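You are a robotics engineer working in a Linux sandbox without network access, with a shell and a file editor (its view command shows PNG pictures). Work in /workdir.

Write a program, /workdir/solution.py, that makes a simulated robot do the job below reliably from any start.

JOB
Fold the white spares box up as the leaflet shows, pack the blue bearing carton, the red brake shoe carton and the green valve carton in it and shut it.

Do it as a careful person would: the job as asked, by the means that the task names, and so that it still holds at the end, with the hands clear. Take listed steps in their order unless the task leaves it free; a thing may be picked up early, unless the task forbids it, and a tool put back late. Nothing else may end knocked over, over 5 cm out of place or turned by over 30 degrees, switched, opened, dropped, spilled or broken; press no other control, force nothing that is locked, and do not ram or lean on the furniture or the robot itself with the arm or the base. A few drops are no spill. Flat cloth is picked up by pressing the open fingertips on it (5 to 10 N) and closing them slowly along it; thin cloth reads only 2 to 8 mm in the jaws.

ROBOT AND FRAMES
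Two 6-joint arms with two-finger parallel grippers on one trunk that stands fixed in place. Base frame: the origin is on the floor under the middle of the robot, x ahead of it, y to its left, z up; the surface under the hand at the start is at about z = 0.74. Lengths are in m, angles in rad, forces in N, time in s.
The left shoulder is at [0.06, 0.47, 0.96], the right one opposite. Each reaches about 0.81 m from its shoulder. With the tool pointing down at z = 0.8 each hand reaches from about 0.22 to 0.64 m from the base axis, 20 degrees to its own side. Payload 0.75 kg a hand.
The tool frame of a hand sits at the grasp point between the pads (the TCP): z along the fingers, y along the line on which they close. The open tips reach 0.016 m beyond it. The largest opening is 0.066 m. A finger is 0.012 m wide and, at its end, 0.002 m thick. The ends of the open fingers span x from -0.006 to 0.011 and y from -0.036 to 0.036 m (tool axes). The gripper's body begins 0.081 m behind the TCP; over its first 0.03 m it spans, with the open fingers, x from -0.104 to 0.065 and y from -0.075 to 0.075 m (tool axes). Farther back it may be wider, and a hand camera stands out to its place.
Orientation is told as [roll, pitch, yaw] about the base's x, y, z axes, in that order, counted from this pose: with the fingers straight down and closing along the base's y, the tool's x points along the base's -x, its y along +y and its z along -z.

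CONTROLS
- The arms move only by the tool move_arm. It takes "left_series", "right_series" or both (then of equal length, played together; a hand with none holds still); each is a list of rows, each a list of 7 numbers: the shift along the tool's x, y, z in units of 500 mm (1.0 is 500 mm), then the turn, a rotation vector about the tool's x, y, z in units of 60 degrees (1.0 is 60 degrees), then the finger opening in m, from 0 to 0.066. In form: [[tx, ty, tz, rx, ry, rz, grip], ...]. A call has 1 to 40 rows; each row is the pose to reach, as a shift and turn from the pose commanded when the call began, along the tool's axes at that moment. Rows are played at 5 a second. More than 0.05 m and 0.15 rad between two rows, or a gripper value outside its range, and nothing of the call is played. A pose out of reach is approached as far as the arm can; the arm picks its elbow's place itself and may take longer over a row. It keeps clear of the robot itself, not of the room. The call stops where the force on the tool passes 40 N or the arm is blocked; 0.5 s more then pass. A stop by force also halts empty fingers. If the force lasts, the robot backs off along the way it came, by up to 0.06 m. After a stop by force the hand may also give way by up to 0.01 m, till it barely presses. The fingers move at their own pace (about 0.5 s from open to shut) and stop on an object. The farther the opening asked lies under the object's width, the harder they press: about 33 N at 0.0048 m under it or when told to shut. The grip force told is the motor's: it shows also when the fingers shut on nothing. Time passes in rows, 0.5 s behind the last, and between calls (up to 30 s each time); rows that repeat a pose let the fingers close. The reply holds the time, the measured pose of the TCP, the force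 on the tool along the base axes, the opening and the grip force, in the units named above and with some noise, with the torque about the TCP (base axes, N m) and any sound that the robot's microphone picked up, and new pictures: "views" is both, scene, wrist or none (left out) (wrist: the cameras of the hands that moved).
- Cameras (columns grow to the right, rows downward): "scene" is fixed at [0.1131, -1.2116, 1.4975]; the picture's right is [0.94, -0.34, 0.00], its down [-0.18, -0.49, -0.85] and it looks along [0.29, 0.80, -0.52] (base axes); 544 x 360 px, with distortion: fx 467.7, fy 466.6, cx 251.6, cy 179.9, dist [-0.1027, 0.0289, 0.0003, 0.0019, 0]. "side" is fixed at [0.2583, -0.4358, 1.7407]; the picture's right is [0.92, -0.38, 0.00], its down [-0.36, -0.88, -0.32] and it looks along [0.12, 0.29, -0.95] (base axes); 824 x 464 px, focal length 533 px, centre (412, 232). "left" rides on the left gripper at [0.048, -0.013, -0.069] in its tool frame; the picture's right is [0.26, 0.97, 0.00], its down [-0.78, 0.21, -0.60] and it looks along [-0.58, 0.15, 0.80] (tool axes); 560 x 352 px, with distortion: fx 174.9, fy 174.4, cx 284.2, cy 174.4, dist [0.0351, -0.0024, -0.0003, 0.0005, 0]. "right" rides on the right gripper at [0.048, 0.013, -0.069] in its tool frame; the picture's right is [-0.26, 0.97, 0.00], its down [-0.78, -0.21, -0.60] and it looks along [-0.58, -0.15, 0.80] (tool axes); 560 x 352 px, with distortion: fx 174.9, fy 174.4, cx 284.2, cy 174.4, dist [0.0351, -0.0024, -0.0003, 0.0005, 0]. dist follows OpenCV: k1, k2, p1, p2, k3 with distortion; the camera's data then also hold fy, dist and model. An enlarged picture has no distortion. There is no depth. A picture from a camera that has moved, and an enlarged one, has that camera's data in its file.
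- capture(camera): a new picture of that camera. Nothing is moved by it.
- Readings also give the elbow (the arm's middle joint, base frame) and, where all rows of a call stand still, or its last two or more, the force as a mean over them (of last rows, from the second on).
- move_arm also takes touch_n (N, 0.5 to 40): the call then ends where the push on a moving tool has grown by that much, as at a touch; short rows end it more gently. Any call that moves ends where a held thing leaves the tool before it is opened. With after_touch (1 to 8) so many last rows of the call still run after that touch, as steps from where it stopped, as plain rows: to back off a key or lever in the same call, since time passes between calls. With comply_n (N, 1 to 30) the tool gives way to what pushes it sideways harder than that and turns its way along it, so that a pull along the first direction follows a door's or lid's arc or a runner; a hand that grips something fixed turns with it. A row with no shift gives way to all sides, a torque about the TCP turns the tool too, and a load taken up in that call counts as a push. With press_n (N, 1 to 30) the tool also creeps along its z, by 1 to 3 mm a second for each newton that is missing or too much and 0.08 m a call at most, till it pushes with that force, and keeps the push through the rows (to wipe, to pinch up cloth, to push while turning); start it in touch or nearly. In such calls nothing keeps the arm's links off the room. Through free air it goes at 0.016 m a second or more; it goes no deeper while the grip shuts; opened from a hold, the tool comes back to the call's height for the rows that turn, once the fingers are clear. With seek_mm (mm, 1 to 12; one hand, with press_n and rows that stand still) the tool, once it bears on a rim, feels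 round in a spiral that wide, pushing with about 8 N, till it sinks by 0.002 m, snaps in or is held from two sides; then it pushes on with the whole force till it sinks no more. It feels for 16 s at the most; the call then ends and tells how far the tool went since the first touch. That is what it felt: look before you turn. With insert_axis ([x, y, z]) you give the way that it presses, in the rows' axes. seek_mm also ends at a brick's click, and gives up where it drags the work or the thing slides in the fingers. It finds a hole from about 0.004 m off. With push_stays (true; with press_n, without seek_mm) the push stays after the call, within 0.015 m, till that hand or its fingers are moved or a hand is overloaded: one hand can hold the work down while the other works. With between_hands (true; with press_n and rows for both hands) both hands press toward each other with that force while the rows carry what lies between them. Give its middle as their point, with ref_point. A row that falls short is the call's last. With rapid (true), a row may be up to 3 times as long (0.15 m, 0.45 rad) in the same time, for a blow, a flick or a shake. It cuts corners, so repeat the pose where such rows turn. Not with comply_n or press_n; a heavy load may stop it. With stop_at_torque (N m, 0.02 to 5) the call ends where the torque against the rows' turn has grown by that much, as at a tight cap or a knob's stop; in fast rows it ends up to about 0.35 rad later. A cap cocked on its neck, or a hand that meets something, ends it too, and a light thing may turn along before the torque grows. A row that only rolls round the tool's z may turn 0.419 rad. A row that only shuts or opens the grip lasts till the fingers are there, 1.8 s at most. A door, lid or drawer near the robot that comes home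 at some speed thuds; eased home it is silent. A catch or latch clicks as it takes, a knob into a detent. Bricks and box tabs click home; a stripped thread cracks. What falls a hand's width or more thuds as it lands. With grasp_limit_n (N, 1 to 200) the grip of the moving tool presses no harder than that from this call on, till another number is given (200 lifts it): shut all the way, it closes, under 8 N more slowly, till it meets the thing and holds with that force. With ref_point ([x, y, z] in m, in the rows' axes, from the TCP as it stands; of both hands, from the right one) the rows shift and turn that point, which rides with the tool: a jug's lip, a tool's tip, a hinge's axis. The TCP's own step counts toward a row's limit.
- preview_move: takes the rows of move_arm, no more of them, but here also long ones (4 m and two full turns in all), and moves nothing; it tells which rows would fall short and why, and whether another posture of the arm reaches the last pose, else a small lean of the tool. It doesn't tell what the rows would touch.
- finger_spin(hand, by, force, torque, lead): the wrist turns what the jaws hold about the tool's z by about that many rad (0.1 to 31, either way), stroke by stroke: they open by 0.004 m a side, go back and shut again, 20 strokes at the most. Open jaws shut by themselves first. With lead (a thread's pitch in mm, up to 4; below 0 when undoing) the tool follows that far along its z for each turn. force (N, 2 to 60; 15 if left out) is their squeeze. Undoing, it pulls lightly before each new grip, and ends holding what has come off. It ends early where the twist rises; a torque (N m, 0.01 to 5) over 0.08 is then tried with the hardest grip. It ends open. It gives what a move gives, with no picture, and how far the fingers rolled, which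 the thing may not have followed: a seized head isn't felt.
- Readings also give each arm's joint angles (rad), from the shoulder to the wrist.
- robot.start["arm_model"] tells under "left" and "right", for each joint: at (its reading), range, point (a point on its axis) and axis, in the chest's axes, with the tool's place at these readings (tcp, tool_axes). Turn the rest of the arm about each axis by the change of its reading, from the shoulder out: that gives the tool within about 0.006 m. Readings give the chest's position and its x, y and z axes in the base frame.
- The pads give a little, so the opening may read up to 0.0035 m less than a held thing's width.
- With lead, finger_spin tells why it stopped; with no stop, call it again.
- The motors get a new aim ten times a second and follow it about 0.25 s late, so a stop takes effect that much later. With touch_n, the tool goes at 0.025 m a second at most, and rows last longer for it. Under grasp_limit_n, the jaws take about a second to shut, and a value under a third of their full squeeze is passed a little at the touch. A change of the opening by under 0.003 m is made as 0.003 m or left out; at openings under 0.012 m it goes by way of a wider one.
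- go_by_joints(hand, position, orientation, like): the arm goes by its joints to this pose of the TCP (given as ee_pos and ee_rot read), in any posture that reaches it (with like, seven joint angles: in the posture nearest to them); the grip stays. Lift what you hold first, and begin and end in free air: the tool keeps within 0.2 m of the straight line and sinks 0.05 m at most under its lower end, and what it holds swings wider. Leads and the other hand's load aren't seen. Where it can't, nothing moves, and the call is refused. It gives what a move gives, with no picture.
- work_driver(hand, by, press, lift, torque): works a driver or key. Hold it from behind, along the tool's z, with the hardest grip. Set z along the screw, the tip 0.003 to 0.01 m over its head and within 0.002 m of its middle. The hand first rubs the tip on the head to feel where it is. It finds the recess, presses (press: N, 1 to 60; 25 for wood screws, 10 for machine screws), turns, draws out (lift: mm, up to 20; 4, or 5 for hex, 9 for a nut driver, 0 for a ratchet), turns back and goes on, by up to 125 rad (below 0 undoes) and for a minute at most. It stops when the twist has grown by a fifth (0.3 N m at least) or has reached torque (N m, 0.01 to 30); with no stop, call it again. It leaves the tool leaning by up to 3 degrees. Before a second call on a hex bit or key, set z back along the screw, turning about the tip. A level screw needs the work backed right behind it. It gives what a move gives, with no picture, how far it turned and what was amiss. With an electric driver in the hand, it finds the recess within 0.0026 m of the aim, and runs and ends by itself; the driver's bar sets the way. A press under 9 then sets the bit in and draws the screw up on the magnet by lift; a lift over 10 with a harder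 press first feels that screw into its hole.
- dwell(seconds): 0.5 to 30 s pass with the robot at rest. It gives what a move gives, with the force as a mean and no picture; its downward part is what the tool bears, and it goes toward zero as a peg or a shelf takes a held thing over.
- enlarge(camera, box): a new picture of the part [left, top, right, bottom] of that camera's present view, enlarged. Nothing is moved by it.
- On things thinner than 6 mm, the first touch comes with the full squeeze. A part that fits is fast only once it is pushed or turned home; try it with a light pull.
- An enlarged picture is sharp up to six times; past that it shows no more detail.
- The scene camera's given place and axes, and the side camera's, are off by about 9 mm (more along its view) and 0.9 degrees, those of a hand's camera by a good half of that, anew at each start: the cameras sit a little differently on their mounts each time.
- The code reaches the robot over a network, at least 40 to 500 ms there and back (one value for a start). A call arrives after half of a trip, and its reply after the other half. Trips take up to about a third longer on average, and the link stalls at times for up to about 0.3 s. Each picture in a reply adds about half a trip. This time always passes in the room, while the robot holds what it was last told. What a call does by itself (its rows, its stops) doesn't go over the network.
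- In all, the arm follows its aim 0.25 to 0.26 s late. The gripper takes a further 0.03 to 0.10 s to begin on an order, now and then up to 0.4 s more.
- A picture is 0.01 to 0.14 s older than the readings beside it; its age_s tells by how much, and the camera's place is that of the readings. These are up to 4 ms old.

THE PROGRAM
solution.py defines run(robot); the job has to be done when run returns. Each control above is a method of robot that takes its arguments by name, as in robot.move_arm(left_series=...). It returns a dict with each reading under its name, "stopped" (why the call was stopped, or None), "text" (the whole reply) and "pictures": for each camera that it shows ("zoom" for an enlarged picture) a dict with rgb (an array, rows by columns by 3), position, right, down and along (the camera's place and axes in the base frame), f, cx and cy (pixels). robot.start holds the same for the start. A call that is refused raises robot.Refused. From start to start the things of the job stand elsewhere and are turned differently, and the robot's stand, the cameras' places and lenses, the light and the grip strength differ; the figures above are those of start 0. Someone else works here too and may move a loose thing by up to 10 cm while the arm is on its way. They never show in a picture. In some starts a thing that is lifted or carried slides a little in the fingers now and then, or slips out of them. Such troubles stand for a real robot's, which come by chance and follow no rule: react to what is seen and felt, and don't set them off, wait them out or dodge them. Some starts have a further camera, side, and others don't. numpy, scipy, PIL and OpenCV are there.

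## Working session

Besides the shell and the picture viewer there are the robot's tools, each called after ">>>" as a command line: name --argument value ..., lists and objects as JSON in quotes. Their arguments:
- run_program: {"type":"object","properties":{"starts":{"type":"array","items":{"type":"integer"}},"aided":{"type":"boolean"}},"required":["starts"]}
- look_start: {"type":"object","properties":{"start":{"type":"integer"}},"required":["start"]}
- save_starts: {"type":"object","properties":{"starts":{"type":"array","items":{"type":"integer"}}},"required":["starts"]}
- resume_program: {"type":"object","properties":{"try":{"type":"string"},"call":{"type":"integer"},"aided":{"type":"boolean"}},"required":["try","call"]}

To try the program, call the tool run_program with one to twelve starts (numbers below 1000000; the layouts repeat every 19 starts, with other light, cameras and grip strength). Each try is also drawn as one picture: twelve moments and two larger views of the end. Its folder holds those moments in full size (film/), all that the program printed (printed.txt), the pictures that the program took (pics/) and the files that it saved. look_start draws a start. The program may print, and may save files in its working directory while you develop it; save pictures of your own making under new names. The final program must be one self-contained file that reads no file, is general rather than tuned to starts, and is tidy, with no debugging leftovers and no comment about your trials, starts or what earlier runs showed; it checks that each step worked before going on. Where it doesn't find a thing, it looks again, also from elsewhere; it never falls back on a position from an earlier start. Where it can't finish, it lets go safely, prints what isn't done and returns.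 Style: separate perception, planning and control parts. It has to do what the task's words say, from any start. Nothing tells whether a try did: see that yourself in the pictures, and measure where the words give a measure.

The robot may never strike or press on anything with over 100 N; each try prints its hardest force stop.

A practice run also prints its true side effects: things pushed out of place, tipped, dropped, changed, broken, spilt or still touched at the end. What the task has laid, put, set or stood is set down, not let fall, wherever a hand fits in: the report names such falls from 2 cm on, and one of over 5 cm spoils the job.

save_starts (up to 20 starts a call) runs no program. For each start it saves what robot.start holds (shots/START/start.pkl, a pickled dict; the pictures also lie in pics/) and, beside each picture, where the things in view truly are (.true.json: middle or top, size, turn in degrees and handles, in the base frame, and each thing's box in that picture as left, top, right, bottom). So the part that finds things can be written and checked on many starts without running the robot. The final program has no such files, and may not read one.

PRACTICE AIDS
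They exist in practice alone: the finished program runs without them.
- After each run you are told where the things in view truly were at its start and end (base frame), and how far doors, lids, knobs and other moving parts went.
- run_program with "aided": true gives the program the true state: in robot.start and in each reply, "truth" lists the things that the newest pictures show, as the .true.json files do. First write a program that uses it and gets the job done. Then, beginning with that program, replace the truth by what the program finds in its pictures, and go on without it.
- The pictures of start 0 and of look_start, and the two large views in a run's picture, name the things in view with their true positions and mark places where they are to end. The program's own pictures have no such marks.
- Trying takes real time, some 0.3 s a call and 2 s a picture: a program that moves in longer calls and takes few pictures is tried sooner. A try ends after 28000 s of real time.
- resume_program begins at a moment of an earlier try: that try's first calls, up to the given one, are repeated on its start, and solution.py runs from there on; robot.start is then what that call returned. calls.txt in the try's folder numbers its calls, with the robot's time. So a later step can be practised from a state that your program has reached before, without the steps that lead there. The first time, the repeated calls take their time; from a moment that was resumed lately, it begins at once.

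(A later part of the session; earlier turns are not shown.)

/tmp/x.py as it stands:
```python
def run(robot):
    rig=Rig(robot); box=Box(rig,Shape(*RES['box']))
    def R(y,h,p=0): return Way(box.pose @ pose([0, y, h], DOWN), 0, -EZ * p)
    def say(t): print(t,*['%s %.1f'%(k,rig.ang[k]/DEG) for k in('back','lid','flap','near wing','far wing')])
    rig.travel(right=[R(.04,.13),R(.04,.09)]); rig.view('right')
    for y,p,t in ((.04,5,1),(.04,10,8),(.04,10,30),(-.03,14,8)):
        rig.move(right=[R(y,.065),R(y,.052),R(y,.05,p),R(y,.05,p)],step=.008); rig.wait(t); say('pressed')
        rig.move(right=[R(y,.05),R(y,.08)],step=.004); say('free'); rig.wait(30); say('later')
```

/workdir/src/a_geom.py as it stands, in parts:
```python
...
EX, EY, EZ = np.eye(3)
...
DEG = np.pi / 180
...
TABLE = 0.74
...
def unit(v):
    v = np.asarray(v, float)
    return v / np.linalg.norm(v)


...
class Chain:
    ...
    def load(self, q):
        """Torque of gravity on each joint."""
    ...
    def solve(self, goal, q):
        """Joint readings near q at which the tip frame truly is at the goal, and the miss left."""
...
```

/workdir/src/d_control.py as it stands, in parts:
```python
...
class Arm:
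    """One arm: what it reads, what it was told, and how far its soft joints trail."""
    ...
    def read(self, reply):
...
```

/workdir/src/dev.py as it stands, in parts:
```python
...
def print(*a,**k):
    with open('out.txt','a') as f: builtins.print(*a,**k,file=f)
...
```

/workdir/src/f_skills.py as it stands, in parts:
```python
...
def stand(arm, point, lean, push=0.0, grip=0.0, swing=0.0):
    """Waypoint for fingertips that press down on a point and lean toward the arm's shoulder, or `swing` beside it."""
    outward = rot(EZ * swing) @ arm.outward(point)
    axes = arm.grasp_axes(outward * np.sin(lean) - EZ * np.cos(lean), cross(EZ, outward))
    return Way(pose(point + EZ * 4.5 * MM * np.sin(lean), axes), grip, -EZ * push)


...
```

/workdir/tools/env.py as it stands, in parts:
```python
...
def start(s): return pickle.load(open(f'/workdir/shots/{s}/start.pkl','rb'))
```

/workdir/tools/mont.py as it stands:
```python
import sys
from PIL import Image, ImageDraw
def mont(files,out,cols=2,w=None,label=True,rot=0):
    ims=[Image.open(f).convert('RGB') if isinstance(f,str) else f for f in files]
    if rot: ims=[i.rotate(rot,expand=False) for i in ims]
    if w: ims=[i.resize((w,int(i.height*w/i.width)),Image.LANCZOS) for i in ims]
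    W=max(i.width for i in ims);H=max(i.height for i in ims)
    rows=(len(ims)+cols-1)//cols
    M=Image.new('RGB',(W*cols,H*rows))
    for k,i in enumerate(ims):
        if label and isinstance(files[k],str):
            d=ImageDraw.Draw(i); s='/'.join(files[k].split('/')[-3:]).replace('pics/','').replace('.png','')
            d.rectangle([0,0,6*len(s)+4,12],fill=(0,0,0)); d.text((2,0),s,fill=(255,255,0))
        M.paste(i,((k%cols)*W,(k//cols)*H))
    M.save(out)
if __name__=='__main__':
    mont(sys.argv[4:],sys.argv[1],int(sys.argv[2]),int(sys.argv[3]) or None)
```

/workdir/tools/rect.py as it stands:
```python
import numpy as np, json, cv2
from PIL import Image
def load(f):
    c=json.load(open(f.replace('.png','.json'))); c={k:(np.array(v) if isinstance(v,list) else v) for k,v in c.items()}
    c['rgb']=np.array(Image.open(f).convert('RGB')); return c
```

View /workdir/runs/068_start315/film.png

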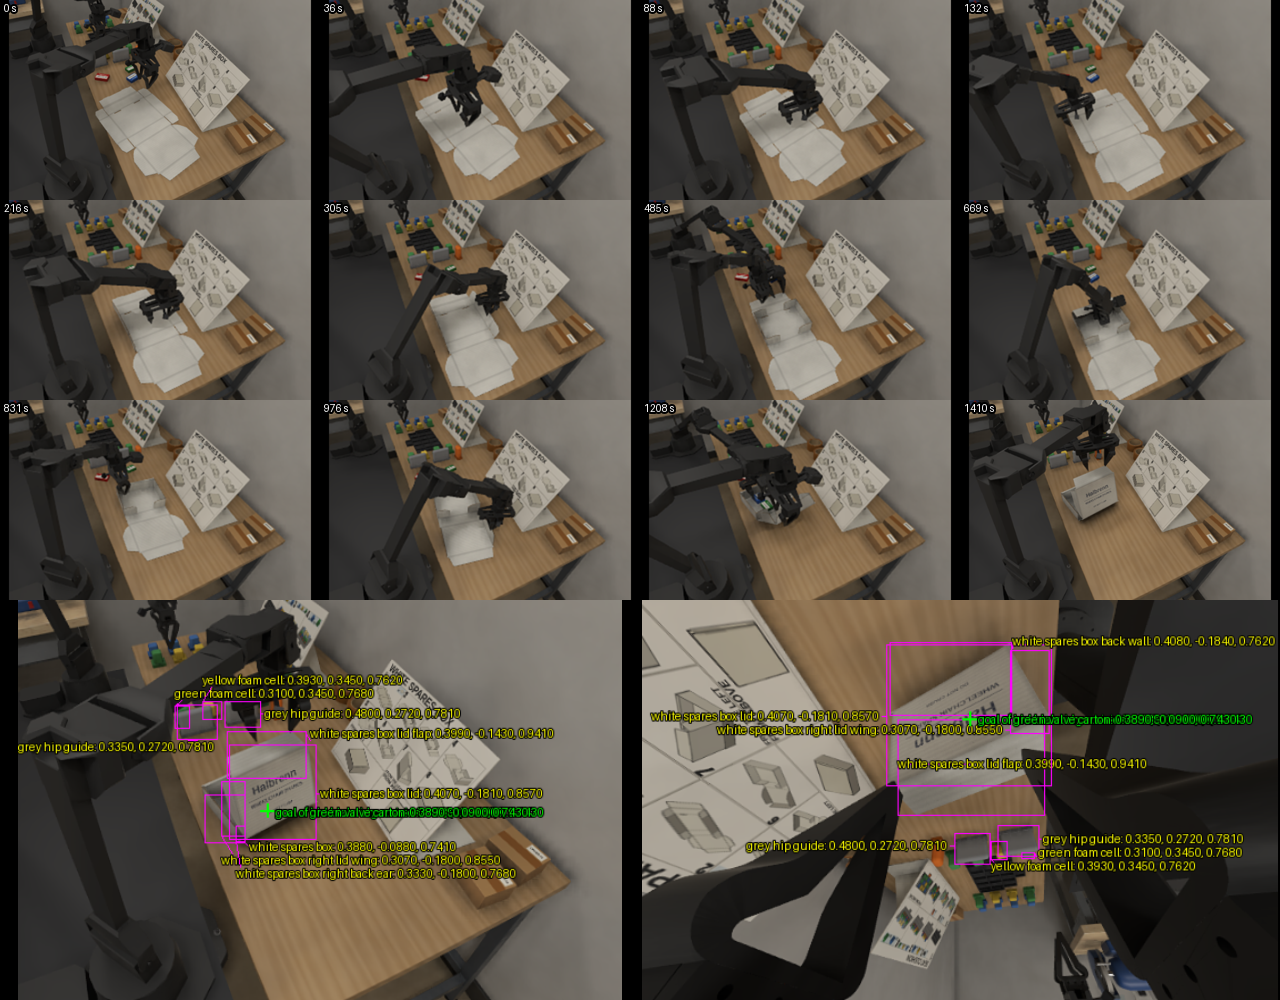

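```bash
cd /workdir && python3 -c "
from PIL import Image
d='runs/068_start315/pics/'
fs=['724_right','726_right','728_left','744_right','746_right','748_right','750_right','752_left','766_left']
W=Image.new('RGB',(560*3,352*3))
for i,f in enumerate(fs): W.paste(Image.open(d+f+'.png').convert('RGB').resize((560,352)),(560*(i%3),352*(i//3)))
W.save('v/a.png')"; cat b.sh; cat src/dev.py; cat tools/res.py; cat src/x.py
```

```text
cd /workdir; rm -f v/*.png; cat src/[a-z]_*.py src/dev.py $@ > solution.py; python3 -m py_compile solution.py


def wrap(a): return (a+np.pi)%(2*np.pi)-np.pi
import pickle,builtins,time as _time
np.set_printoptions(suppress=True,linewidth=200)
def print(*a,**k):
    with open('out.txt','a') as f: builtins.print(*a,**k,file=f)
def dump(name,x):
    with open(name,'ab') as f: pickle.dump(x,f)
NAMES={'right back ear':'near back ear','right side':'near side','back wall':'back','right lid wing':'near wing','right front ear':'near front ear','lid':'lid','front wall':'front','left back ear':'far back ear','left side':'far side','left lid wing':'far wing','left front ear':'far front ear','inner wall':'inner','wall top':'top','lid flap':'flap'}
short=lambda n: ''.join(w[0] for w in n.split()) if ' ' in n else n
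_Rig=Rig
T0=_time.time()
class Rig(_Rig):
    quiet=False
    def __init__(s,robot):
        global RIG; RIG=s
        _Rig.__init__(s,robot); s.n=0; s.ang={}; s.B=np.eye(4); s.shown={}; s.things={}; s.npic=0
        s.truth(robot.start)
    def truth(s,r):
        T=r.get('truth') or []; A=[];W=[];b=None
        for t in T:
            s.things[t['name']]=t
            if t['name']=='white spares box': b=t; A.append(0); W.append(complex(*t['centre'][:2]))
            elif t['name'][17:] in NAMES: s.ang[NAMES[t['name'][17:]]]=t['now']*DEG
        PV={'back wall':-81.5j,'front wall':81.5j,'right side':-101.5,'left side':101.5}
        for t in T:
            if t['name'][17:] in PV: A.append(PV[t['name'][17:]]*MM); W.append(complex(*t['pivot'][:2]))
        if b:
            A=np.array(A);W=np.array(W); y0=(b['yaw']-180)*DEG
            yaw=wrap(y0+np.clip(wrap(np.angle(((W-W.mean())*np.conj(A-A.mean())).sum())-y0),-.5*DEG,.5*DEG)*(len(A)>2)); c=W.mean()-A.mean()*np.exp(1j*yaw)
            s.B=pose([c.real,c.imag,0.74],rot(EZ*yaw)); s.bs='box %.3f %.3f %.1f'%(c.real,c.imag,yaw/DEG)+(' tilt %s'%b['tilt'] if b['tilt'] else '')
    def view(s,hand,part=None):
        v=_Rig.view(s,hand,part); v.id=(hand if part is None else 'zoom',s.npic-1); v.hand=hand; v.sense=s.arms[hand].sense; v.wh=s.arms[hand].white; return v
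    def call(s,name,**kw):
        r=_Rig.call(s,name,**kw); s.n+=1; s.t=r.get('time',getattr(s,'t',0)); s.truth(r); o=[]; s.npic+=name in('capture','enlarge')
        for h,a in s.arms.items():
            if h+'_series' in kw and not s.quiet:
                Bi=inverse(BOX.pose if 'BOX' in globals() else s.B); f=lambda v:'(%s)'%' '.join('%.0f'%x for x in v)
                o+=[h[0]+f((Bi@a.tip)[:3,3]*1000),'e'+f(Bi[:3,:3]@(a.tip-a.wanted)[:3,3]*1000),'g%.1f/%.0f'%(a.opening*1000,a.squeeze)]+['F%.0f'%np.linalg.norm(a.force)]*int(np.linalg.norm(a.force)>22)
        if hasattr(s,'bs') and (np.abs(pose_gap(s.B,s.shown.get('B',np.eye(4)))*[1,1,1,0,0,.1]).max()>0.002 or 'tilt' in s.bs and r.get('truth')): o.append(s.bs); s.shown['B']=s.B
        for k,v in s.ang.items():
            if abs(v-s.shown.get(k,0))>1.4*DEG: o.append('%s %.0f'%(short(k),v/DEG)); s.shown[k]=v
        for k,t in s.things.items():
            if 'carton' in k and k.split()[0] in ('red','green','blue') and np.abs(np.array(t['centre'])-s.shown.get(k,0)).max()>0.0025:
                o.append('%s %s %s%s'%(k.split()[0],t['centre'],t['yaw'],' tilt %s'%t['tilt'] if t.get('tilt') else '')); s.shown[k]=np.array(t['centre'])
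        if r.get('stopped'): o.append('STOP '+r['stopped'][:110])
        o+=[k+str(r[k]) for k in r if 'out of reach' in k]+[l for l in r.get('text','').split('\n') if 'heard' in l]
        if o: print(s.n,'t%.0f'%s.t,*o)
        dump('log.pkl',dict(n=s.n,name=name,kw=kw,ang=dict(s.ang),B=s.B,wall=_time.time()-T0,cpu=_time.process_time(),arms={h:dict(aim=a.aim,wanted_q=a.wanted_q,q=a.q,sense=a.sense,push=a.push,grip=a.grip,trims=a.trims,white=a.white) for h,a in s.arms.items()},
            box=(BOX.pose,dict(BOX.angles)) if 'BOX' in globals() else None,reply={k:v for k,v in r.items() if k not in('pictures','truth')}))
        return r
def vrec(v): return dict(id=v.id,hand=v.hand,q=v.q,sense=v.sense,white=v.wh)
_fit_arms=fit_arms
def fit_arms(chains,sightings,place):
    box,m=_fit_arms(chains,sightings,place); g=pose_gap(box,RIG.B); RIG.gauge=box@inverse(RIG.B)
    print('CAL gauge',(g[:2]*1000).round(1),round(g[5]/DEG,2),[sum(s[0]==h for s in sightings) for h in HANDS],m.round(1))
    dump('sight.pkl',([(h,vrec(v),T,C) for h,v,T,C in sightings],place,RIG.B)); return box,m
_calibrate=calibrate
def calibrate(rig):
    rig.quiet=True; sh=_calibrate(rig); rig.quiet=False
    for h,a in rig.arms.items(): print('CAL',h,'tip',(a.chain.tip*1000).round(1),'mount',(a.chain.errors[18:21]*1000).round(1),'joints',(a.chain.errors[:6]/DEG).round(1),'wall %.0f cpu %.0f'%(_time.time()-T0,_time.process_time()))
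    dump('cal.pkl',({h:a.chain.__dict__ for h,a in rig.arms.items()},rig.gauge)); return sh
def perr(P):
    g=pose_gap(P,RIG.gauge@RIG.B); return 'err(%.1f %.1f %.1f)'%(g[0]*1000,g[1]*1000,g[5]/DEG) if RIG.ang else 'at(%.3f %.3f %.1f)'%(P[0,3],P[1,3],np.arctan2(P[1,0],P[0,0])/DEG)
_Box=Box
class Box(_Box):
    def __init__(s,*a):
        global BOX; _Box.__init__(s,*a); BOX=s
    def survey(s,worked=({},)):
        s.rig.quiet=True
        try: _Box.survey(s,worked)
        finally: s.rig.quiet=False
    def lies_flat(s,hand,worked):
        views=[s.rig.view(hand)]; sh=track(s.shape,views,outcomes({worked:range(0,60,4)})); ok=fits(sh,views,0.6,0)
        print(s.rig.n,' FLAT',ok,'%d/%d'%support(sh,views),worked); return ok
    def adopt(s,guess,views,worked=({},)):
        ok=_Box.adopt(s,guess,views,worked); R=s.rig
        dump('looks.pkl',dict(n=R.n,guess=(guess.pose,guess.angles),views=[vrec(v) for v in views],worked=worked,B=R.gauge@R.B,ang=dict(R.ang),out=(s.pose,s.angles),ok=ok))
        print(R.n,' LOOK',ok,'%d/%d'%support(s.shape,views),perr(s.pose),*['%s %.0f/%.0f'%(short(k),v/DEG,R.ang.get(k,0)/DEG) for k,v in s.angles.items() if k in worked[0] or R.ang and abs(v-R.ang.get(k,0))>3*DEG])
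        return ok
_fit_carton=fit_carton
def fit_carton(view,colour,near):
    c=_fit_carton(view,colour,near); t=[t for k,t in RIG.things.items() if k.startswith(colour) and 'carton' in k]
    dump('cartons.pkl',dict(n=RIG.n,view=vrec(view),colour=colour,near=near,t=t))
    print(RIG.n,' CARTON',colour,near.round(3)[:2],c and (c.size*1000,(apply(inverse(BOX.pose),c.spot)[:2]*1000).round())+(('err',((c.spot-apply(RIG.gauge,t[0]['centre']))[:2]*1000).round(1),round(float((np.arctan2(c.pose[1,0],c.pose[0,0])/DEG-t[0]['yaw']+90)%180-90))) if t else ()))
    return c
_contents=contents
def contents(view,place):
    c=_contents(view,place); dump('contents.pkl',dict(n=RIG.n,view=vrec(view),place=place))
    f=lambda v:(lambda L:'(%.0f %.0f %.0f)'%(L[0,3]*1000,L[1,3]*1000,np.arctan2(L[1,0],L[0,0])/DEG%180-90))(inverse(place)@v.pose)
    print(RIG.n,' INSIDE',*['%s %s'%(k,f(v)) for k,v in c[0].items()],*['by-%s %s'%(k[0],f(v)) for k,v in c[1].items()]); return c
def _wrap(name):
    f=getattr(Job,name)
    def g(s,*a):
        if 'RES' in globals():
            if not RES.get('on') and name!=RES['step']:
                if s.box is None: s.box=Box(s.rig,Shape(*RES['box']))
                s.place={'make_room':PACKING_PLACE,'turn_ears_in':EAR_PLACE}.get(name,s.place)
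                return
            RES['on']=True
        print('==',name,'call',s.rig.n,'wall %.0f cpu %.0f'%(_time.time()-T0,_time.process_time())); f(s,*a)
        if 'RES' in globals() and name==RES['last']: raise Trouble('practice ends')
    setattr(Job,name,g)
for _n in 'find_box raise_sides turn_ears_in raise_front make_room lock_front raise_lid pack shut'.split(): _wrap(_n)
_init=Rig.__init__
def _resumed(s,robot):
    if 'RES' not in globals(): return _init(s,robot)
    st=dict(RES['reply'],**robot.start); st.update(arm_model=RES['AM'],pictures={h:dict(position=[0,0,0],right=EX,down=EY,along=EZ) for h in HANDS}); robot.start.update(st)
    _init(s,robot); s.n=RES['n']; s.ang=RES['ang']; s.shown=dict(s.ang); s.B=RES['B']; s.gauge=RES['gauge']
    for h,a in s.arms.items(): a.chain.__dict__.update(RES['chains'][h]); a.__dict__.update(RES['arms'][h])
Rig.__init__=_resumed
"python3 tools/res.py runs/xxx call step [last]: writes src/res.py with the controller's state at that call"
import sys,pickle,base64,logs,os,glob
d=sys.argv[1].rstrip('/'); L=[e for e in logs.read(d) if e['n']<=int(sys.argv[2])]; e=dict(L[-1]); k=d.split('start')[-1]
e['reply']=[x for x in L if 'left_ee_pos' in x['reply']][-1]['reply']; del e['kw']
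c=[f for f in sorted(glob.glob('/workdir/runs/*_start%s/cal.pkl'%k)) if f.split('/')[-2]<=d.split('/')[-1]][-1]
e['chains'],e['gauge']=pickle.load(open(c,'rb')); e['AM']=pickle.load(open('/workdir/shots/0/start.pkl','rb'))['arm_model']
e['step']=sys.argv[3]; e['last']=(sys.argv[4:] or [''])[0]
open('/workdir/src/res.py','w').write('\nimport base64\nRES=pickle.loads(base64.b64decode(%r))\n'%base64.b64encode(pickle.dumps(e)))

_pack=Packer.pack
DICE={}
def pack(s,colour,carton,fallen=False):
    rig=s.rig
    if 'r' not in DICE: DICE['r']=np.random.default_rng(int(abs(carton.spot[0])*1e6))
    r=DICE['r']
    if colour in DICE or r.random()>0.55:
        DICE[colour]=1; return _pack(s,colour,carton,fallen)
    mv=rig.move
    def move(left=None,right=None,**k):
        if k.get('carrying') and len(left)==4:
            DICE[colour]=1
            a,b=left[2].tip,left[3].tip; f=r.uniform(0.4,1.0); t=nudged(a,pose_gap(b,a)*f)
            print(rig.n,' INJECT drop',colour,(apply(inverse(s.box.pose),t[:3,3])*1000).round())
            mv(left[:3]+[Way(t,0)],**k); mv([Way(t,0.055)]*2)
            raise Trouble('injected slip')
        return mv(left,right,**k)
    rig.move=move
    try: return _pack(s,colour,carton,fallen)
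    finally: del rig.move
Packer.pack=pack
_tuck=Closer.tuck_in
def tuck(s):
    if 'tuck' not in DICE and DICE['r'].random()<0.5:
        print(s.rig.n,' INJECT no flap push'); f=s.on_flap
        s.on_flap=lambda lid,flap,push=0.0,away=0.0: f(lid,84,0,max(away,0.03))
    DICE['tuck']=1
    _tuck(s)
Closer.tuck_in=tuck
```

View /workdir/v/a.png

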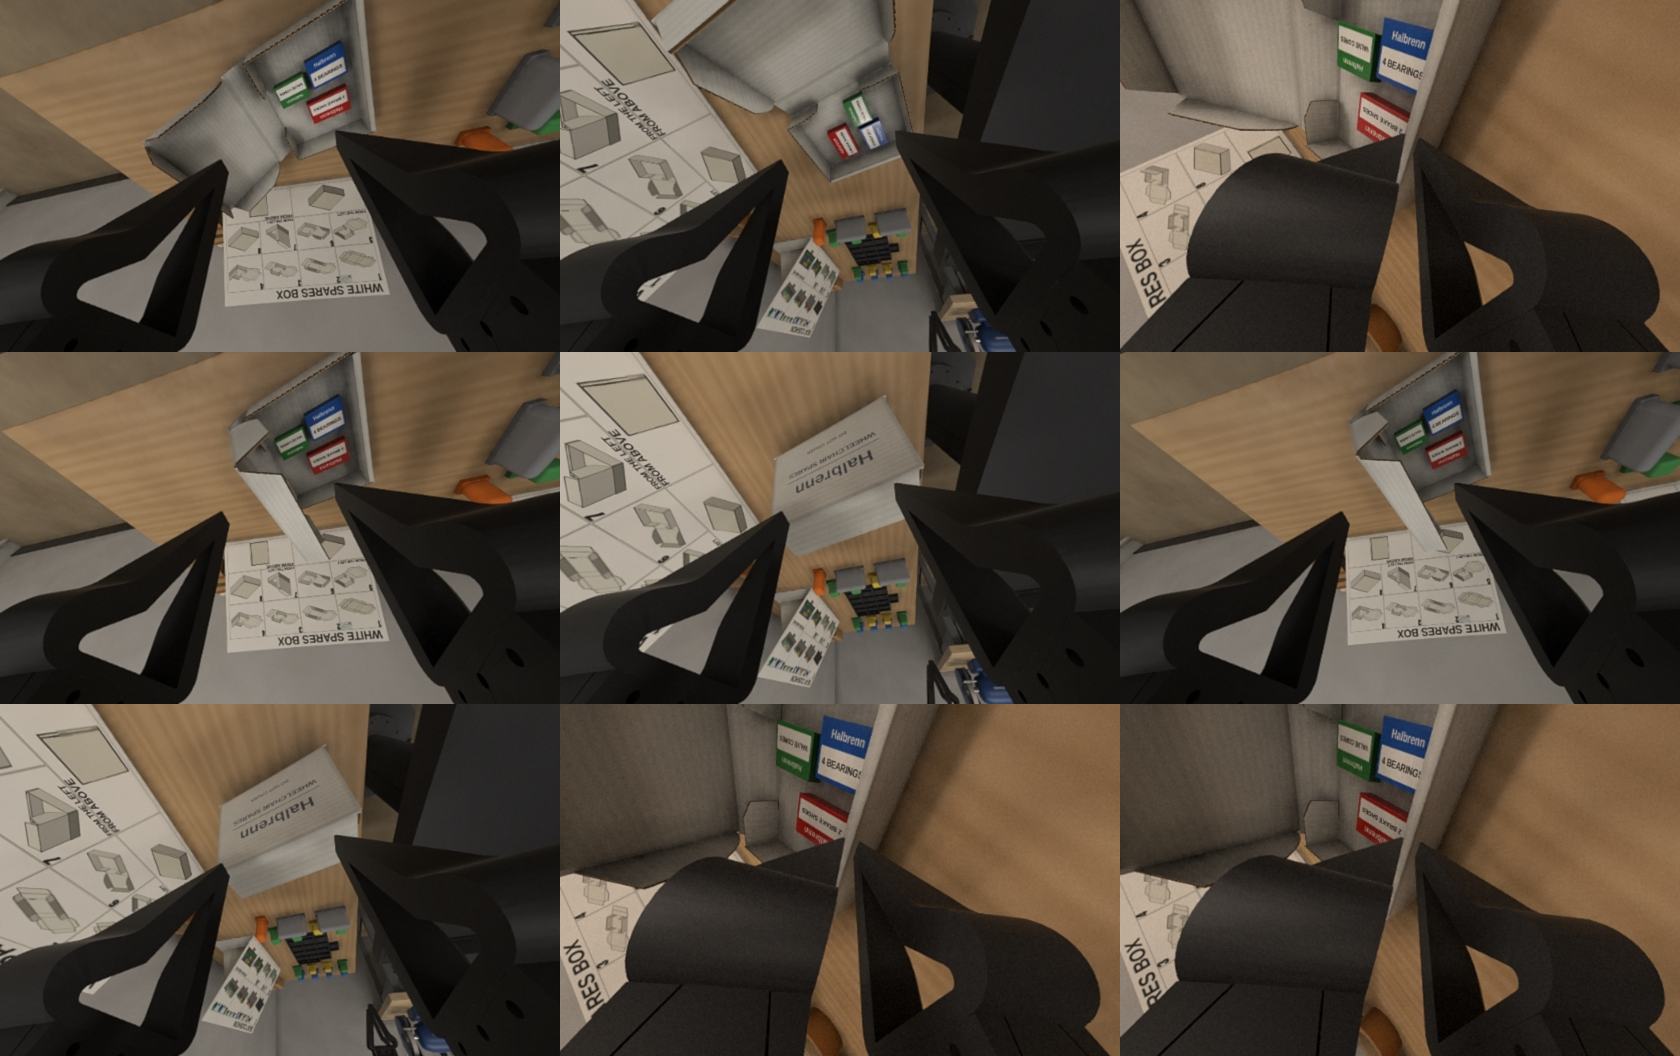

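```bash
cd /workdir && cat tools/rp.py; cat tools/ed.py; cat tools/logs.py; cat s.sh o.sh; grep -n "box has moved" runs/06*/out.txt | head -20; cat src/a_geom.py | sed -n 1,162p
```

```text
"""offline replay helpers"""
import sys,time,pickle,json,glob,os
sys.path.insert(0,'/workdir/tools')
exec(''.join(open(f).read() for f in sorted(glob.glob('/workdir/src/[a-z]_*.py'))))
from mont import mont
from rect import load
from PIL import Image
np.set_printoptions(suppress=True,linewidth=170)
short=lambda n: ''.join(w[0] for w in n.split()) if ' ' in n else n
def records(f):
    out=[]
    if not os.path.exists(f): return out
    with open(f,'rb') as h:
        while True:
            try: out.append(pickle.load(h))
            except EOFError: return out
class Run:
    def __init__(s,d):
        s.d=d=d.rstrip('/'); k=d.split('start')[-1]
        c=[f for f in sorted(glob.glob('/workdir/runs/*_start%s/cal.pkl'%k)) if f.split('/')[-2]<=d.split('/')[-1]][-1]
        ch,s.gauge=records(c)[-1]; s.chains={}
        for h in HANDS: s.chains[h]=Chain.__new__(Chain); s.chains[h].__dict__.update(ch[h])
        s.pics=sorted((f for f in glob.glob(d+'/pics/*.png') if not os.path.basename(f).startswith('000')),key=lambda f:int(os.path.basename(f).split('_')[0]))
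        s.looks=records(d+'/looks.pkl'); s.cartons=records(d+'/cartons.pkl')
    def view(s,r):
        f=s.pics[r['id'][1]]; assert r['id'][0] in f,(f,r['id'])
        v=View(load(f),r['white'],s.chains[r.get('hand') or ('left' if r['id'][0]=='zoom' else r['id'][0])],r['q']); v.file=f; return v
def draw(shape,view,panels=EVERY_PANEL,k=2):
    im=cv2.resize(np.uint8(np.clip(view.rgb*200,0,255)),None,fx=k,fy=k,interpolation=cv2.INTER_CUBIC); e=Edges(shape,view,panels); f=e.found()
    for u,g,s in zip(e.pixel,f,e.sign): cv2.circle(im,tuple((((u+.5)*k-.5)*16).astype(int)),22,((0,200,0) if s else (0,120,255)) if g>.5 else (255,0,0),-1,cv2.LINE_AA,4)
    return Image.fromarray(im)
import re
def sub(f,a,b,n=1):
    p='/workdir/src/'+f; s=open(p).read()
    assert s.count(a)>=1,(f,a)
    if n==1: assert s.count(a)==1,(f,a,s.count(a))
    open(p,'w').write(s.replace(a,b))
def block(f,start,end,new):
    p='/workdir/src/'+f; s=open(p).read(); i=s.index(start); j=s.index(end,i+1) if end else len(s)
    open(p,'w').write(s[:i]+new+s[j:])
import pickle
def read(d):
    L=[]
    with open(d+'/log.pkl','rb') as f:
        while f.peek(1): L.append(pickle.load(f))
    return L
python3 tools/sum.py runs/$1* | sed -E 's/,(ffe|inn|fs|nfe|fbe|nbe|fw)[0-9/]+//g; s/(raise_|_front)//g; s/ m\b//g; s/The box is folded, packed and shut./OK/' | tr -d '\n' | sed -E "s/[0-9]{3}_start/\n/g; s/  */ /g"; echo
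# sh o.sh run first last
awk -v a=$2 -v b=$3 '$1+0>=a && $1+0<=b' /workdir/runs/$1/out.txt | cut -c1-${4:-160}; echo
runs/062_start214/out.txt:494:Starting this step afresh: the box has moved
runs/062_start221/out.txt:444:Starting this step afresh: the box has moved
runs/062_start221/out.txt:450:Starting this step afresh: the box has moved
"""Fold the white spares box, pack the three cartons into it and shut it."""
import contextlib
import copy
import itertools
import re

import cv2
import numpy as np
from scipy.optimize import least_squares

# ======================================================================================
# Geometry
# ======================================================================================

EX, EY, EZ = np.eye(3)
HANDS = ("left", "right")
MM = 0.001
DEG = np.pi / 180
OPEN = 0.066
TABLE = 0.74


class Trouble(Exception):
    """A step cannot be carried out."""


def unit(v):
    v = np.asarray(v, float)
    return v / np.linalg.norm(v)


def ray(angle):
    return np.array([np.cos(angle), np.sin(angle)])


def cross(a, b):
    return a[..., [1, 2, 0]] * b[..., [2, 0, 1]] - a[..., [2, 0, 1]] * b[..., [1, 2, 0]]


def rot(vector):
    """Rotation matrix of a rotation vector."""
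    return cv2.Rodrigues(np.asarray(vector, float))[0]


def rotvec(matrix):
    skew = np.array([matrix[2, 1] - matrix[1, 2], matrix[0, 2] - matrix[2, 0], matrix[1, 0] - matrix[0, 1]]) / 2
    if np.trace(matrix) > 2.9999:
        return skew
    return cv2.Rodrigues(np.ascontiguousarray(matrix))[0].ravel()


def pose(position=(0, 0, 0), rotation=None):
    matrix = np.eye(4)
    matrix[:3, 3] = position
    if rotation is not None:
        matrix[:3, :3] = rotation
    return matrix


def inverse(matrix):
    return pose(-matrix[:3, :3].T @ matrix[:3, 3], matrix[:3, :3].T)


def apply(matrix, points):
    return np.asarray(points, float) @ matrix[:3, :3].T + matrix[:3, 3]


def turn_about(point, vector):
    """The motion that turns by a rotation vector about a point."""
    rotation = rot(vector)
    return pose(point - rotation @ point, rotation)


def pose_gap(goal, now):
    """Shift and turn, along the outer axes, that lead from one pose to the other."""
    return np.concatenate([goal[:3, 3] - now[:3, 3], rotvec(goal[:3, :3] @ now[:3, :3].T)])


def nudged(matrix, gap):
    return pose(matrix[:3, 3] + gap[:3], rot(gap[3:]) @ matrix[:3, :3])


def orthonormal(matrix):
    u, _, v = np.linalg.svd(matrix)
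    return u @ v


def tool_axes(along, closing):
    """Tool orientation from the direction of the fingers and, roughly, the line they close on."""
    z = unit(along)
    y = unit(closing - z * (z @ closing))
    return np.column_stack([cross(y, z), y, z])


class Chain:
    """Kinematics of one arm, both as its motors read and as it truly stands.

    The true pose is that of the tip frame: tool axes, midway between the ends of the fingers.
    `errors` holds joint offsets, sag under gravity, the shift and turn of the foot, and the
    shift and turn of the camera on its mount.
    """

    JOINTS = [0, 1, 3, 4, 5, 6]
    TIP = np.array([0.0025, 0.0, 0.016])
    CORNERS = np.array([[0.0046, -0.0338, 0.0], [0.0046, 0.0338, 0.0]])
    SPREAD = np.r_[[0.04] * 6, [1e-6, 0.002, 0.004, 0.01, 0.01, 1e-6], [0.005] * 3, [0.01] * 3, [0.006] * 3, [0.01] * 3]

    def __init__(self, model, chest, mount):
        self.mount = mount
        self.rest = np.array(model["at"])[self.JOINTS]
        self.limits = np.array(model["range"])[self.JOINTS]
        self.points = apply(chest, np.array(model["point"])[self.JOINTS])
        self.axes = np.array([unit(chest[:3, :3] @ a) for a in np.array(model["axis"])[self.JOINTS]])
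        self.tool = chest @ pose(model["tcp"], orthonormal(np.array(model["tool_axes"]).T))
        self.errors = np.zeros(len(self.SPREAD))
        self.tip = self.TIP.copy()

    def links(self, q):
        """Tool pose as read, with a point on each joint's axis and that axis."""
        rotation, shift = np.eye(3), np.zeros(3)
        points, axes = np.empty((6, 3)), np.empty((6, 3))
        for j, change in enumerate(q - self.rest):
            points[j], axes[j] = rotation @ self.points[j] + shift, rotation @ self.axes[j]
            rotation = rotation @ rot(self.axes[j] * change)
            shift = points[j] - rotation @ self.points[j]
        return pose(shift, rotation) @ self.tool, points, axes

    def load(self, q):
        """Torque of gravity on each joint."""
        tool, points, axes = self.links(q)
        masses = ((0.8, (points[1] + points[2]) / 2, 2), (0.8, (points[2] + points[4]) / 2, 3),
                  (1.0, apply(tool, [0, 0, -0.12]), 6))
        torque = np.zeros(6)
        for mass, centre, borne_by in masses:
            lever = centre - points[:borne_by]
            torque[:borne_by] += 9.8 * mass * (axes[:borne_by, 1] * lever[:, 0] - axes[:borne_by, 0] * lever[:, 1])
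        return torque

    def true_tool(self, q, errors, load=None):
        load = self.load(q) if load is None else load
        foot = pose(errors[12:15]) @ turn_about(self.points[0], errors[15:18])
        return foot @ self.links(q + errors[:6] + errors[6:12] * load)[0]

    def camera_pose(self, q, errors, load=None):
        return self.true_tool(q, errors, load) @ nudged(self.mount, errors[18:])

    def tip_pose(self, q):
        return self.true_tool(q, self.errors) @ pose(self.tip)

    def solve(self, goal, q):
        """Joint readings near q at which the tip frame truly is at the goal, and the miss left."""
        for _ in range(25):
            now = self.tip_pose(q)
            gap = pose_gap(goal, now)
            miss = np.linalg.norm(gap[:3]) + 0.1 * np.linalg.norm(gap[3:])
            if miss < 1e-4:
                break
            _, points, axes = self.links(q)
            jacobian = np.vstack([cross(axes, now[:3, 3] - points).T, axes.T])
            step = np.linalg.solve(jacobian.T @ jacobian + 2e-5 * np.eye(6), jacobian.T @ gap)
            q = np.clip(q + step / max(1.0, abs(step).max() / 0.5), *self.limits.T)
        return q, miss
```

View /workdir/runs/068_start318/film.png

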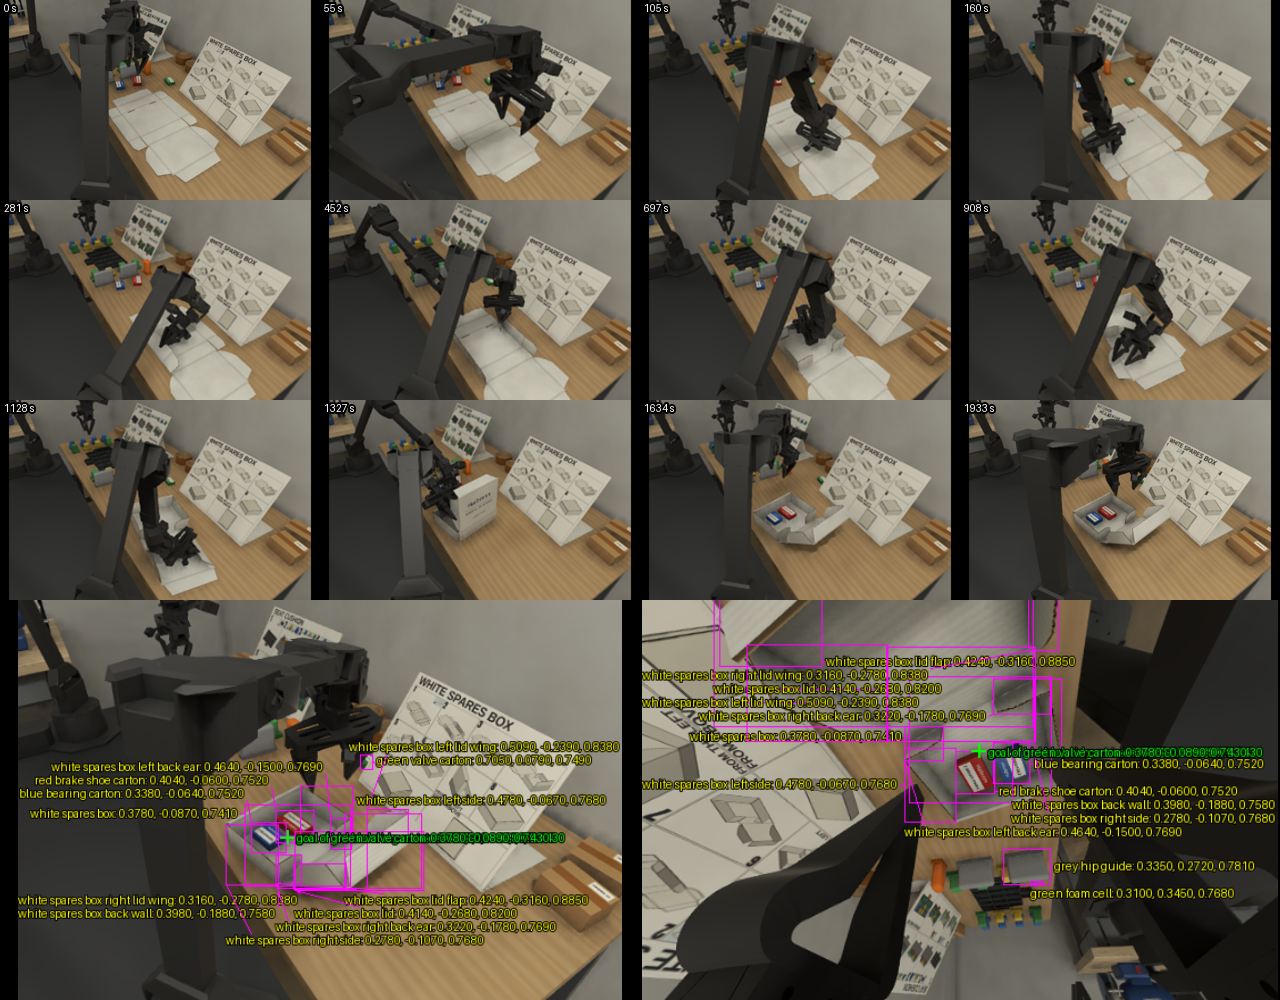

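```bash
cd /workdir && cat runs/068_start318/printed.txt | uniq -c | cut -c1-250; cat > /tmp/reach.py <<'E'
exec(open('/workdir/tools/rp.py').read())
st=pickle.load(open('/workdir/shots/0/start.pkl','rb'))
arm=Arm('left',st,st['pictures']['left'])
print(arm.chain.points.round(3), arm.chain.limits.round(2), arm.chain.rest)
d=unit([0.645,-0.391,0]); S=arm.chain.points[0]*[1,1,0]
for lean in (30,40,48,54,60,66):
  for h in (0.018,0.06,0.09,0.128):
    o=[]
    for r in np.arange(0.68,0.82,0.02):
        tip=stand(arm,S+d*r+EZ*(TABLE+h),lean*DEG).tip
        q,miss=arm.chain.solve(tip,arm.chain.rest)
        o.append('%.2f:'%r+('%.2f/%.2f'%(q[2],q[4]) if miss<1e-3 else '---------'))
    print(lean,h,*o)
E
python3 /tmp/reach.py; python3 - <<'E'
import json,glob,numpy as np
rows=[]
for f in sorted(glob.glob('/workdir/shots/*/pics/000_scene.true.json')):
    k=int(f.split('/')[3]); T={}
    for g in glob.glob(f.replace('000_scene','000_*')):
        j=json.load(open(g)); j=j if isinstance(j,list) else j.get('things',j)
        for t in j:
            if 'carton' in t['name'] and t['name'].split()[0] in('red','green','blue'): T[t['name'].split()[0]]=t['centre'][:2]
    rows.append((k%19,k,{c:(p,round(float(np.hypot(p[0]-.06,p[1]-.47)),3)) for c,p in T.items()}))
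seen=set()
for r in sorted(rows):
    if r[0] in seen: continue
    seen.add(r[0]); print(r)
E
```

```text
      1 Starting this step afresh: stopped in row 2 (right hand): the force on the tool passed its limit at 40 N (the readings are from after the stop); the commanded pose is now the measured one
      1 Starting this step afresh: stopped in row 3 (right hand): the force on the tool passed its limit at 40 N (the readings are from after the stop); the commanded pose is now the measured one
     21 Starting this step afresh: the left hand does not reach that far
      1 Stopped, as a carton does not get into the box. Not done: packing the cartons, shutting the box.
[[0.06  0.47  0.912]
 [0.06  0.47  0.96 ]
 [0.141 0.368 1.237]
 [0.265 0.213 1.218]
 [0.327 0.135 1.209]
 [0.326 0.136 1.104]] [[-3.05  3.05]
 [-1.82  1.22]
 [ 0.03  3.11]
 [-3.05  3.05]
 [-1.83  2.2 ]
 [-3.05  3.05]] [0.89762 0.24278 1.42105 0.00122 1.4954  0.89343]
30 0.018 0.68:0.84/0.70 0.70:0.59/0.83 0.72:--------- 0.74:--------- 0.76:--------- 0.78:--------- 0.80:---------
30 0.06 0.68:0.84/0.78 0.70:0.57/0.91 0.72:--------- 0.74:--------- 0.76:--------- 0.78:--------- 0.80:---------
30 0.09 0.68:0.81/0.84 0.70:0.53/0.98 0.72:--------- 0.74:--------- 0.76:--------- 0.78:--------- 0.80:---------
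30 0.128 0.68:0.75/0.94 0.70:0.41/1.10 0.72:--------- 0.74:--------- 0.76:--------- 0.78:--------- 0.80:---------
40 0.018 0.68:1.11/0.35 0.70:0.94/0.44 0.72:0.73/0.55 0.74:--------- 0.76:--------- 0.78:--------- 0.80:---------
40 0.06 0.68:1.11/0.43 0.70:0.95/0.51 0.72:0.74/0.61 0.74:--------- 0.76:--------- 0.78:--------- 0.80:---------
40 0.09 0.68:1.10/0.49 0.70:0.94/0.57 0.72:0.73/0.67 0.74:--------- 0.76:--------- 0.78:--------- 0.80:---------
40 0.128 0.68:1.07/0.57 0.70:0.90/0.65 0.72:0.68/0.76 0.74:--------- 0.76:--------- 0.78:--------- 0.80:---------
48 0.018 0.68:1.25/0.10 0.70:1.11/0.18 0.72:0.95/0.26 0.74:0.74/0.37 0.76:--------- 0.78:--------- 0.80:---------
48 0.06 0.68:1.26/0.17 0.70:1.13/0.24 0.72:0.97/0.33 0.74:0.77/0.43 0.76:--------- 0.78:--------- 0.80:---------
48 0.09 0.68:1.26/0.23 0.70:1.12/0.30 0.72:0.96/0.38 0.74:0.76/0.48 0.76:--------- 0.78:--------- 0.80:---------
48 0.128 0.68:1.24/0.31 0.70:1.10/0.38 0.72:0.94/0.46 0.74:0.73/0.56 0.76:0.35/0.75 0.78:--------- 0.80:---------
54 0.018 0.68:1.33/-0.08 0.70:1.20/-0.01 0.72:1.05/0.07 0.74:0.88/0.16 0.76:--------- 0.78:--------- 0.80:---------
54 0.06 0.68:1.35/-0.01 0.70:1.22/0.06 0.72:1.08/0.13 0.74:0.91/0.22 0.76:0.69/0.33 0.78:--------- 0.80:---------
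54 0.09 0.68:1.36/0.05 0.70:1.23/0.11 0.72:1.09/0.18 0.74:0.92/0.27 0.76:0.70/0.38 0.78:--------- 0.80:---------
54 0.128 0.68:1.35/0.13 0.70:1.22/0.19 0.72:1.07/0.26 0.74:0.90/0.34 0.76:0.68/0.45 0.78:--------- 0.80:---------
60 0.018 0.68:1.38/-0.25 0.70:1.26/-0.18 0.72:1.13/-0.11 0.74:0.97/-0.02 0.76:--------- 0.78:--------- 0.80:---------
60 0.06 0.68:1.42/-0.19 0.70:1.30/-0.12 0.72:1.16/-0.05 0.74:1.01/0.03 0.76:0.82/0.13 0.78:--------- 0.80:---------
60 0.09 0.68:1.43/-0.13 0.70:1.31/-0.07 0.72:1.18/-0.00 0.74:1.02/0.08 0.76:0.84/0.17 0.78:0.58/0.30 0.80:---------
60 0.128 0.68:1.43/-0.05 0.70:1.31/0.01 0.72:1.17/0.07 0.74:1.02/0.15 0.76:0.84/0.24 0.78:0.58/0.37 0.80:---------
66 0.018 0.68:1.42/-0.42 0.70:1.30/-0.35 0.72:1.17/-0.28 0.74:1.03/-0.19 0.76:--------- 0.78:--------- 0.80:---------
66 0.06 0.68:1.46/-0.36 0.70:1.35/-0.29 0.72:1.22/-0.22 0.74:1.08/-0.15 0.76:0.91/-0.06 0.78:--------- 0.80:---------
66 0.09 0.68:1.48/-0.30 0.70:1.37/-0.24 0.72:1.24/-0.18 0.74:1.10/-0.10 0.76:0.93/-0.02 0.78:0.72/0.09 0.80:---------
66 0.128 0.68:1.49/-0.23 0.70:1.37/-0.17 0.72:1.25/-0.11 0.74:1.11/-0.04 0.76:0.94/0.05 0.78:0.74/0.15 0.80:---------
(0, 0, {'blue': ([0.361, 0.139], 0.447), 'red': ([0.565, 0.133], 0.607), 'green': ([0.342, 0.055], 0.502)})
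(1, 1, {'blue': ([0.57, 0.213], 0.571), 'red': ([0.559, 0.107], 0.617), 'green': ([0.418, 0.196], 0.451)})
(2, 2, {'blue': ([0.384, 0.256], 0.388), 'red': ([0.655, 0.271], 0.627), 'green': ([0.486, 0.228], 0.49)})
(3, 3, {'blue': ([0.329, 0.227], 0.363), 'red': ([0.618, 0.261], 0.596), 'green': ([0.424, 0.23], 0.436)})
(4, 4, {'blue': ([0.297, 0.164], 0.387), 'red': ([0.452, 0.236], 0.457), 'green': ([0.654, 0.217], 0.646)})
(5, 5, {'blue': ([0.436, 0.123], 0.512), 'red': ([0.467, 0.232], 0.471), 'green': ([0.554, 0.141], 0.594)})
(6, 6, {'blue': ([0.474, 0.309], 0.444), 'red': ([0.422, 0.232], 0.433), 'green': ([0.639, 0.15], 0.662)})
(7, 7, {'blue': ([0.592, 0.085], 0.657), 'red': ([0.37, 0.16], 0.438), 'green': ([0.483, 0.133], 0.541)})
(8, 8, {'blue': ([0.342, 0.287], 0.336), 'red': ([0.615, 0.103], 0.665), 'green': ([0.647, 0.198], 0.647)})
(9, 9, {'blue': ([0.577, 0.089], 0.642), 'red': ([0.442, 0.21], 0.462), 'green': ([0.593, 0.209], 0.593)})
(10, 10, {'blue': ([0.37, 0.15], 0.446), 'red': ([0.39, 0.242], 0.401), 'green': ([0.52, 0.217], 0.525)})
(11, 11, {'blue': ([0.476, 0.068], 0.578), 'red': ([0.321, 0.146], 0.416), 'green': ([0.495, 0.155], 0.537)})
(12, 12, {'blue': ([0.573, 0.081], 0.644), 'red': ([0.368, 0.18], 0.423), 'green': ([0.508, 0.16], 0.545)})
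(13, 13, {'blue': ([0.299, 0.227], 0.341), 'red': ([0.319, 0.3], 0.31), 'green': ([0.569, 0.26], 0.551)})
(14, 14, {'blue': ([0.394, 0.205], 0.426), 'red': ([0.492, 0.198], 0.51), 'green': ([0.638, 0.104], 0.684)})
(15, 15, {'blue': ([0.444, 0.27], 0.433), 'red': ([0.469, 0.134], 0.529), 'green': ([0.58, 0.256], 0.562)})
(16, 16, {'blue': ([0.616, 0.297], 0.582), 'red': ([0.415, 0.164], 0.469), 'green': ([0.437, 0.338], 0.399)})
(17, 17, {'blue': ([0.502, 0.142], 0.55), 'red': ([0.394, 0.109], 0.492), 'green': ([0.281, 0.011], 0.509)})
(18, 18, {'blue': ([0.409, 0.3], 0.388), 'red': ([0.433, 0.146], 0.494), 'green': ([0.6, 0.219], 0.595)})
```

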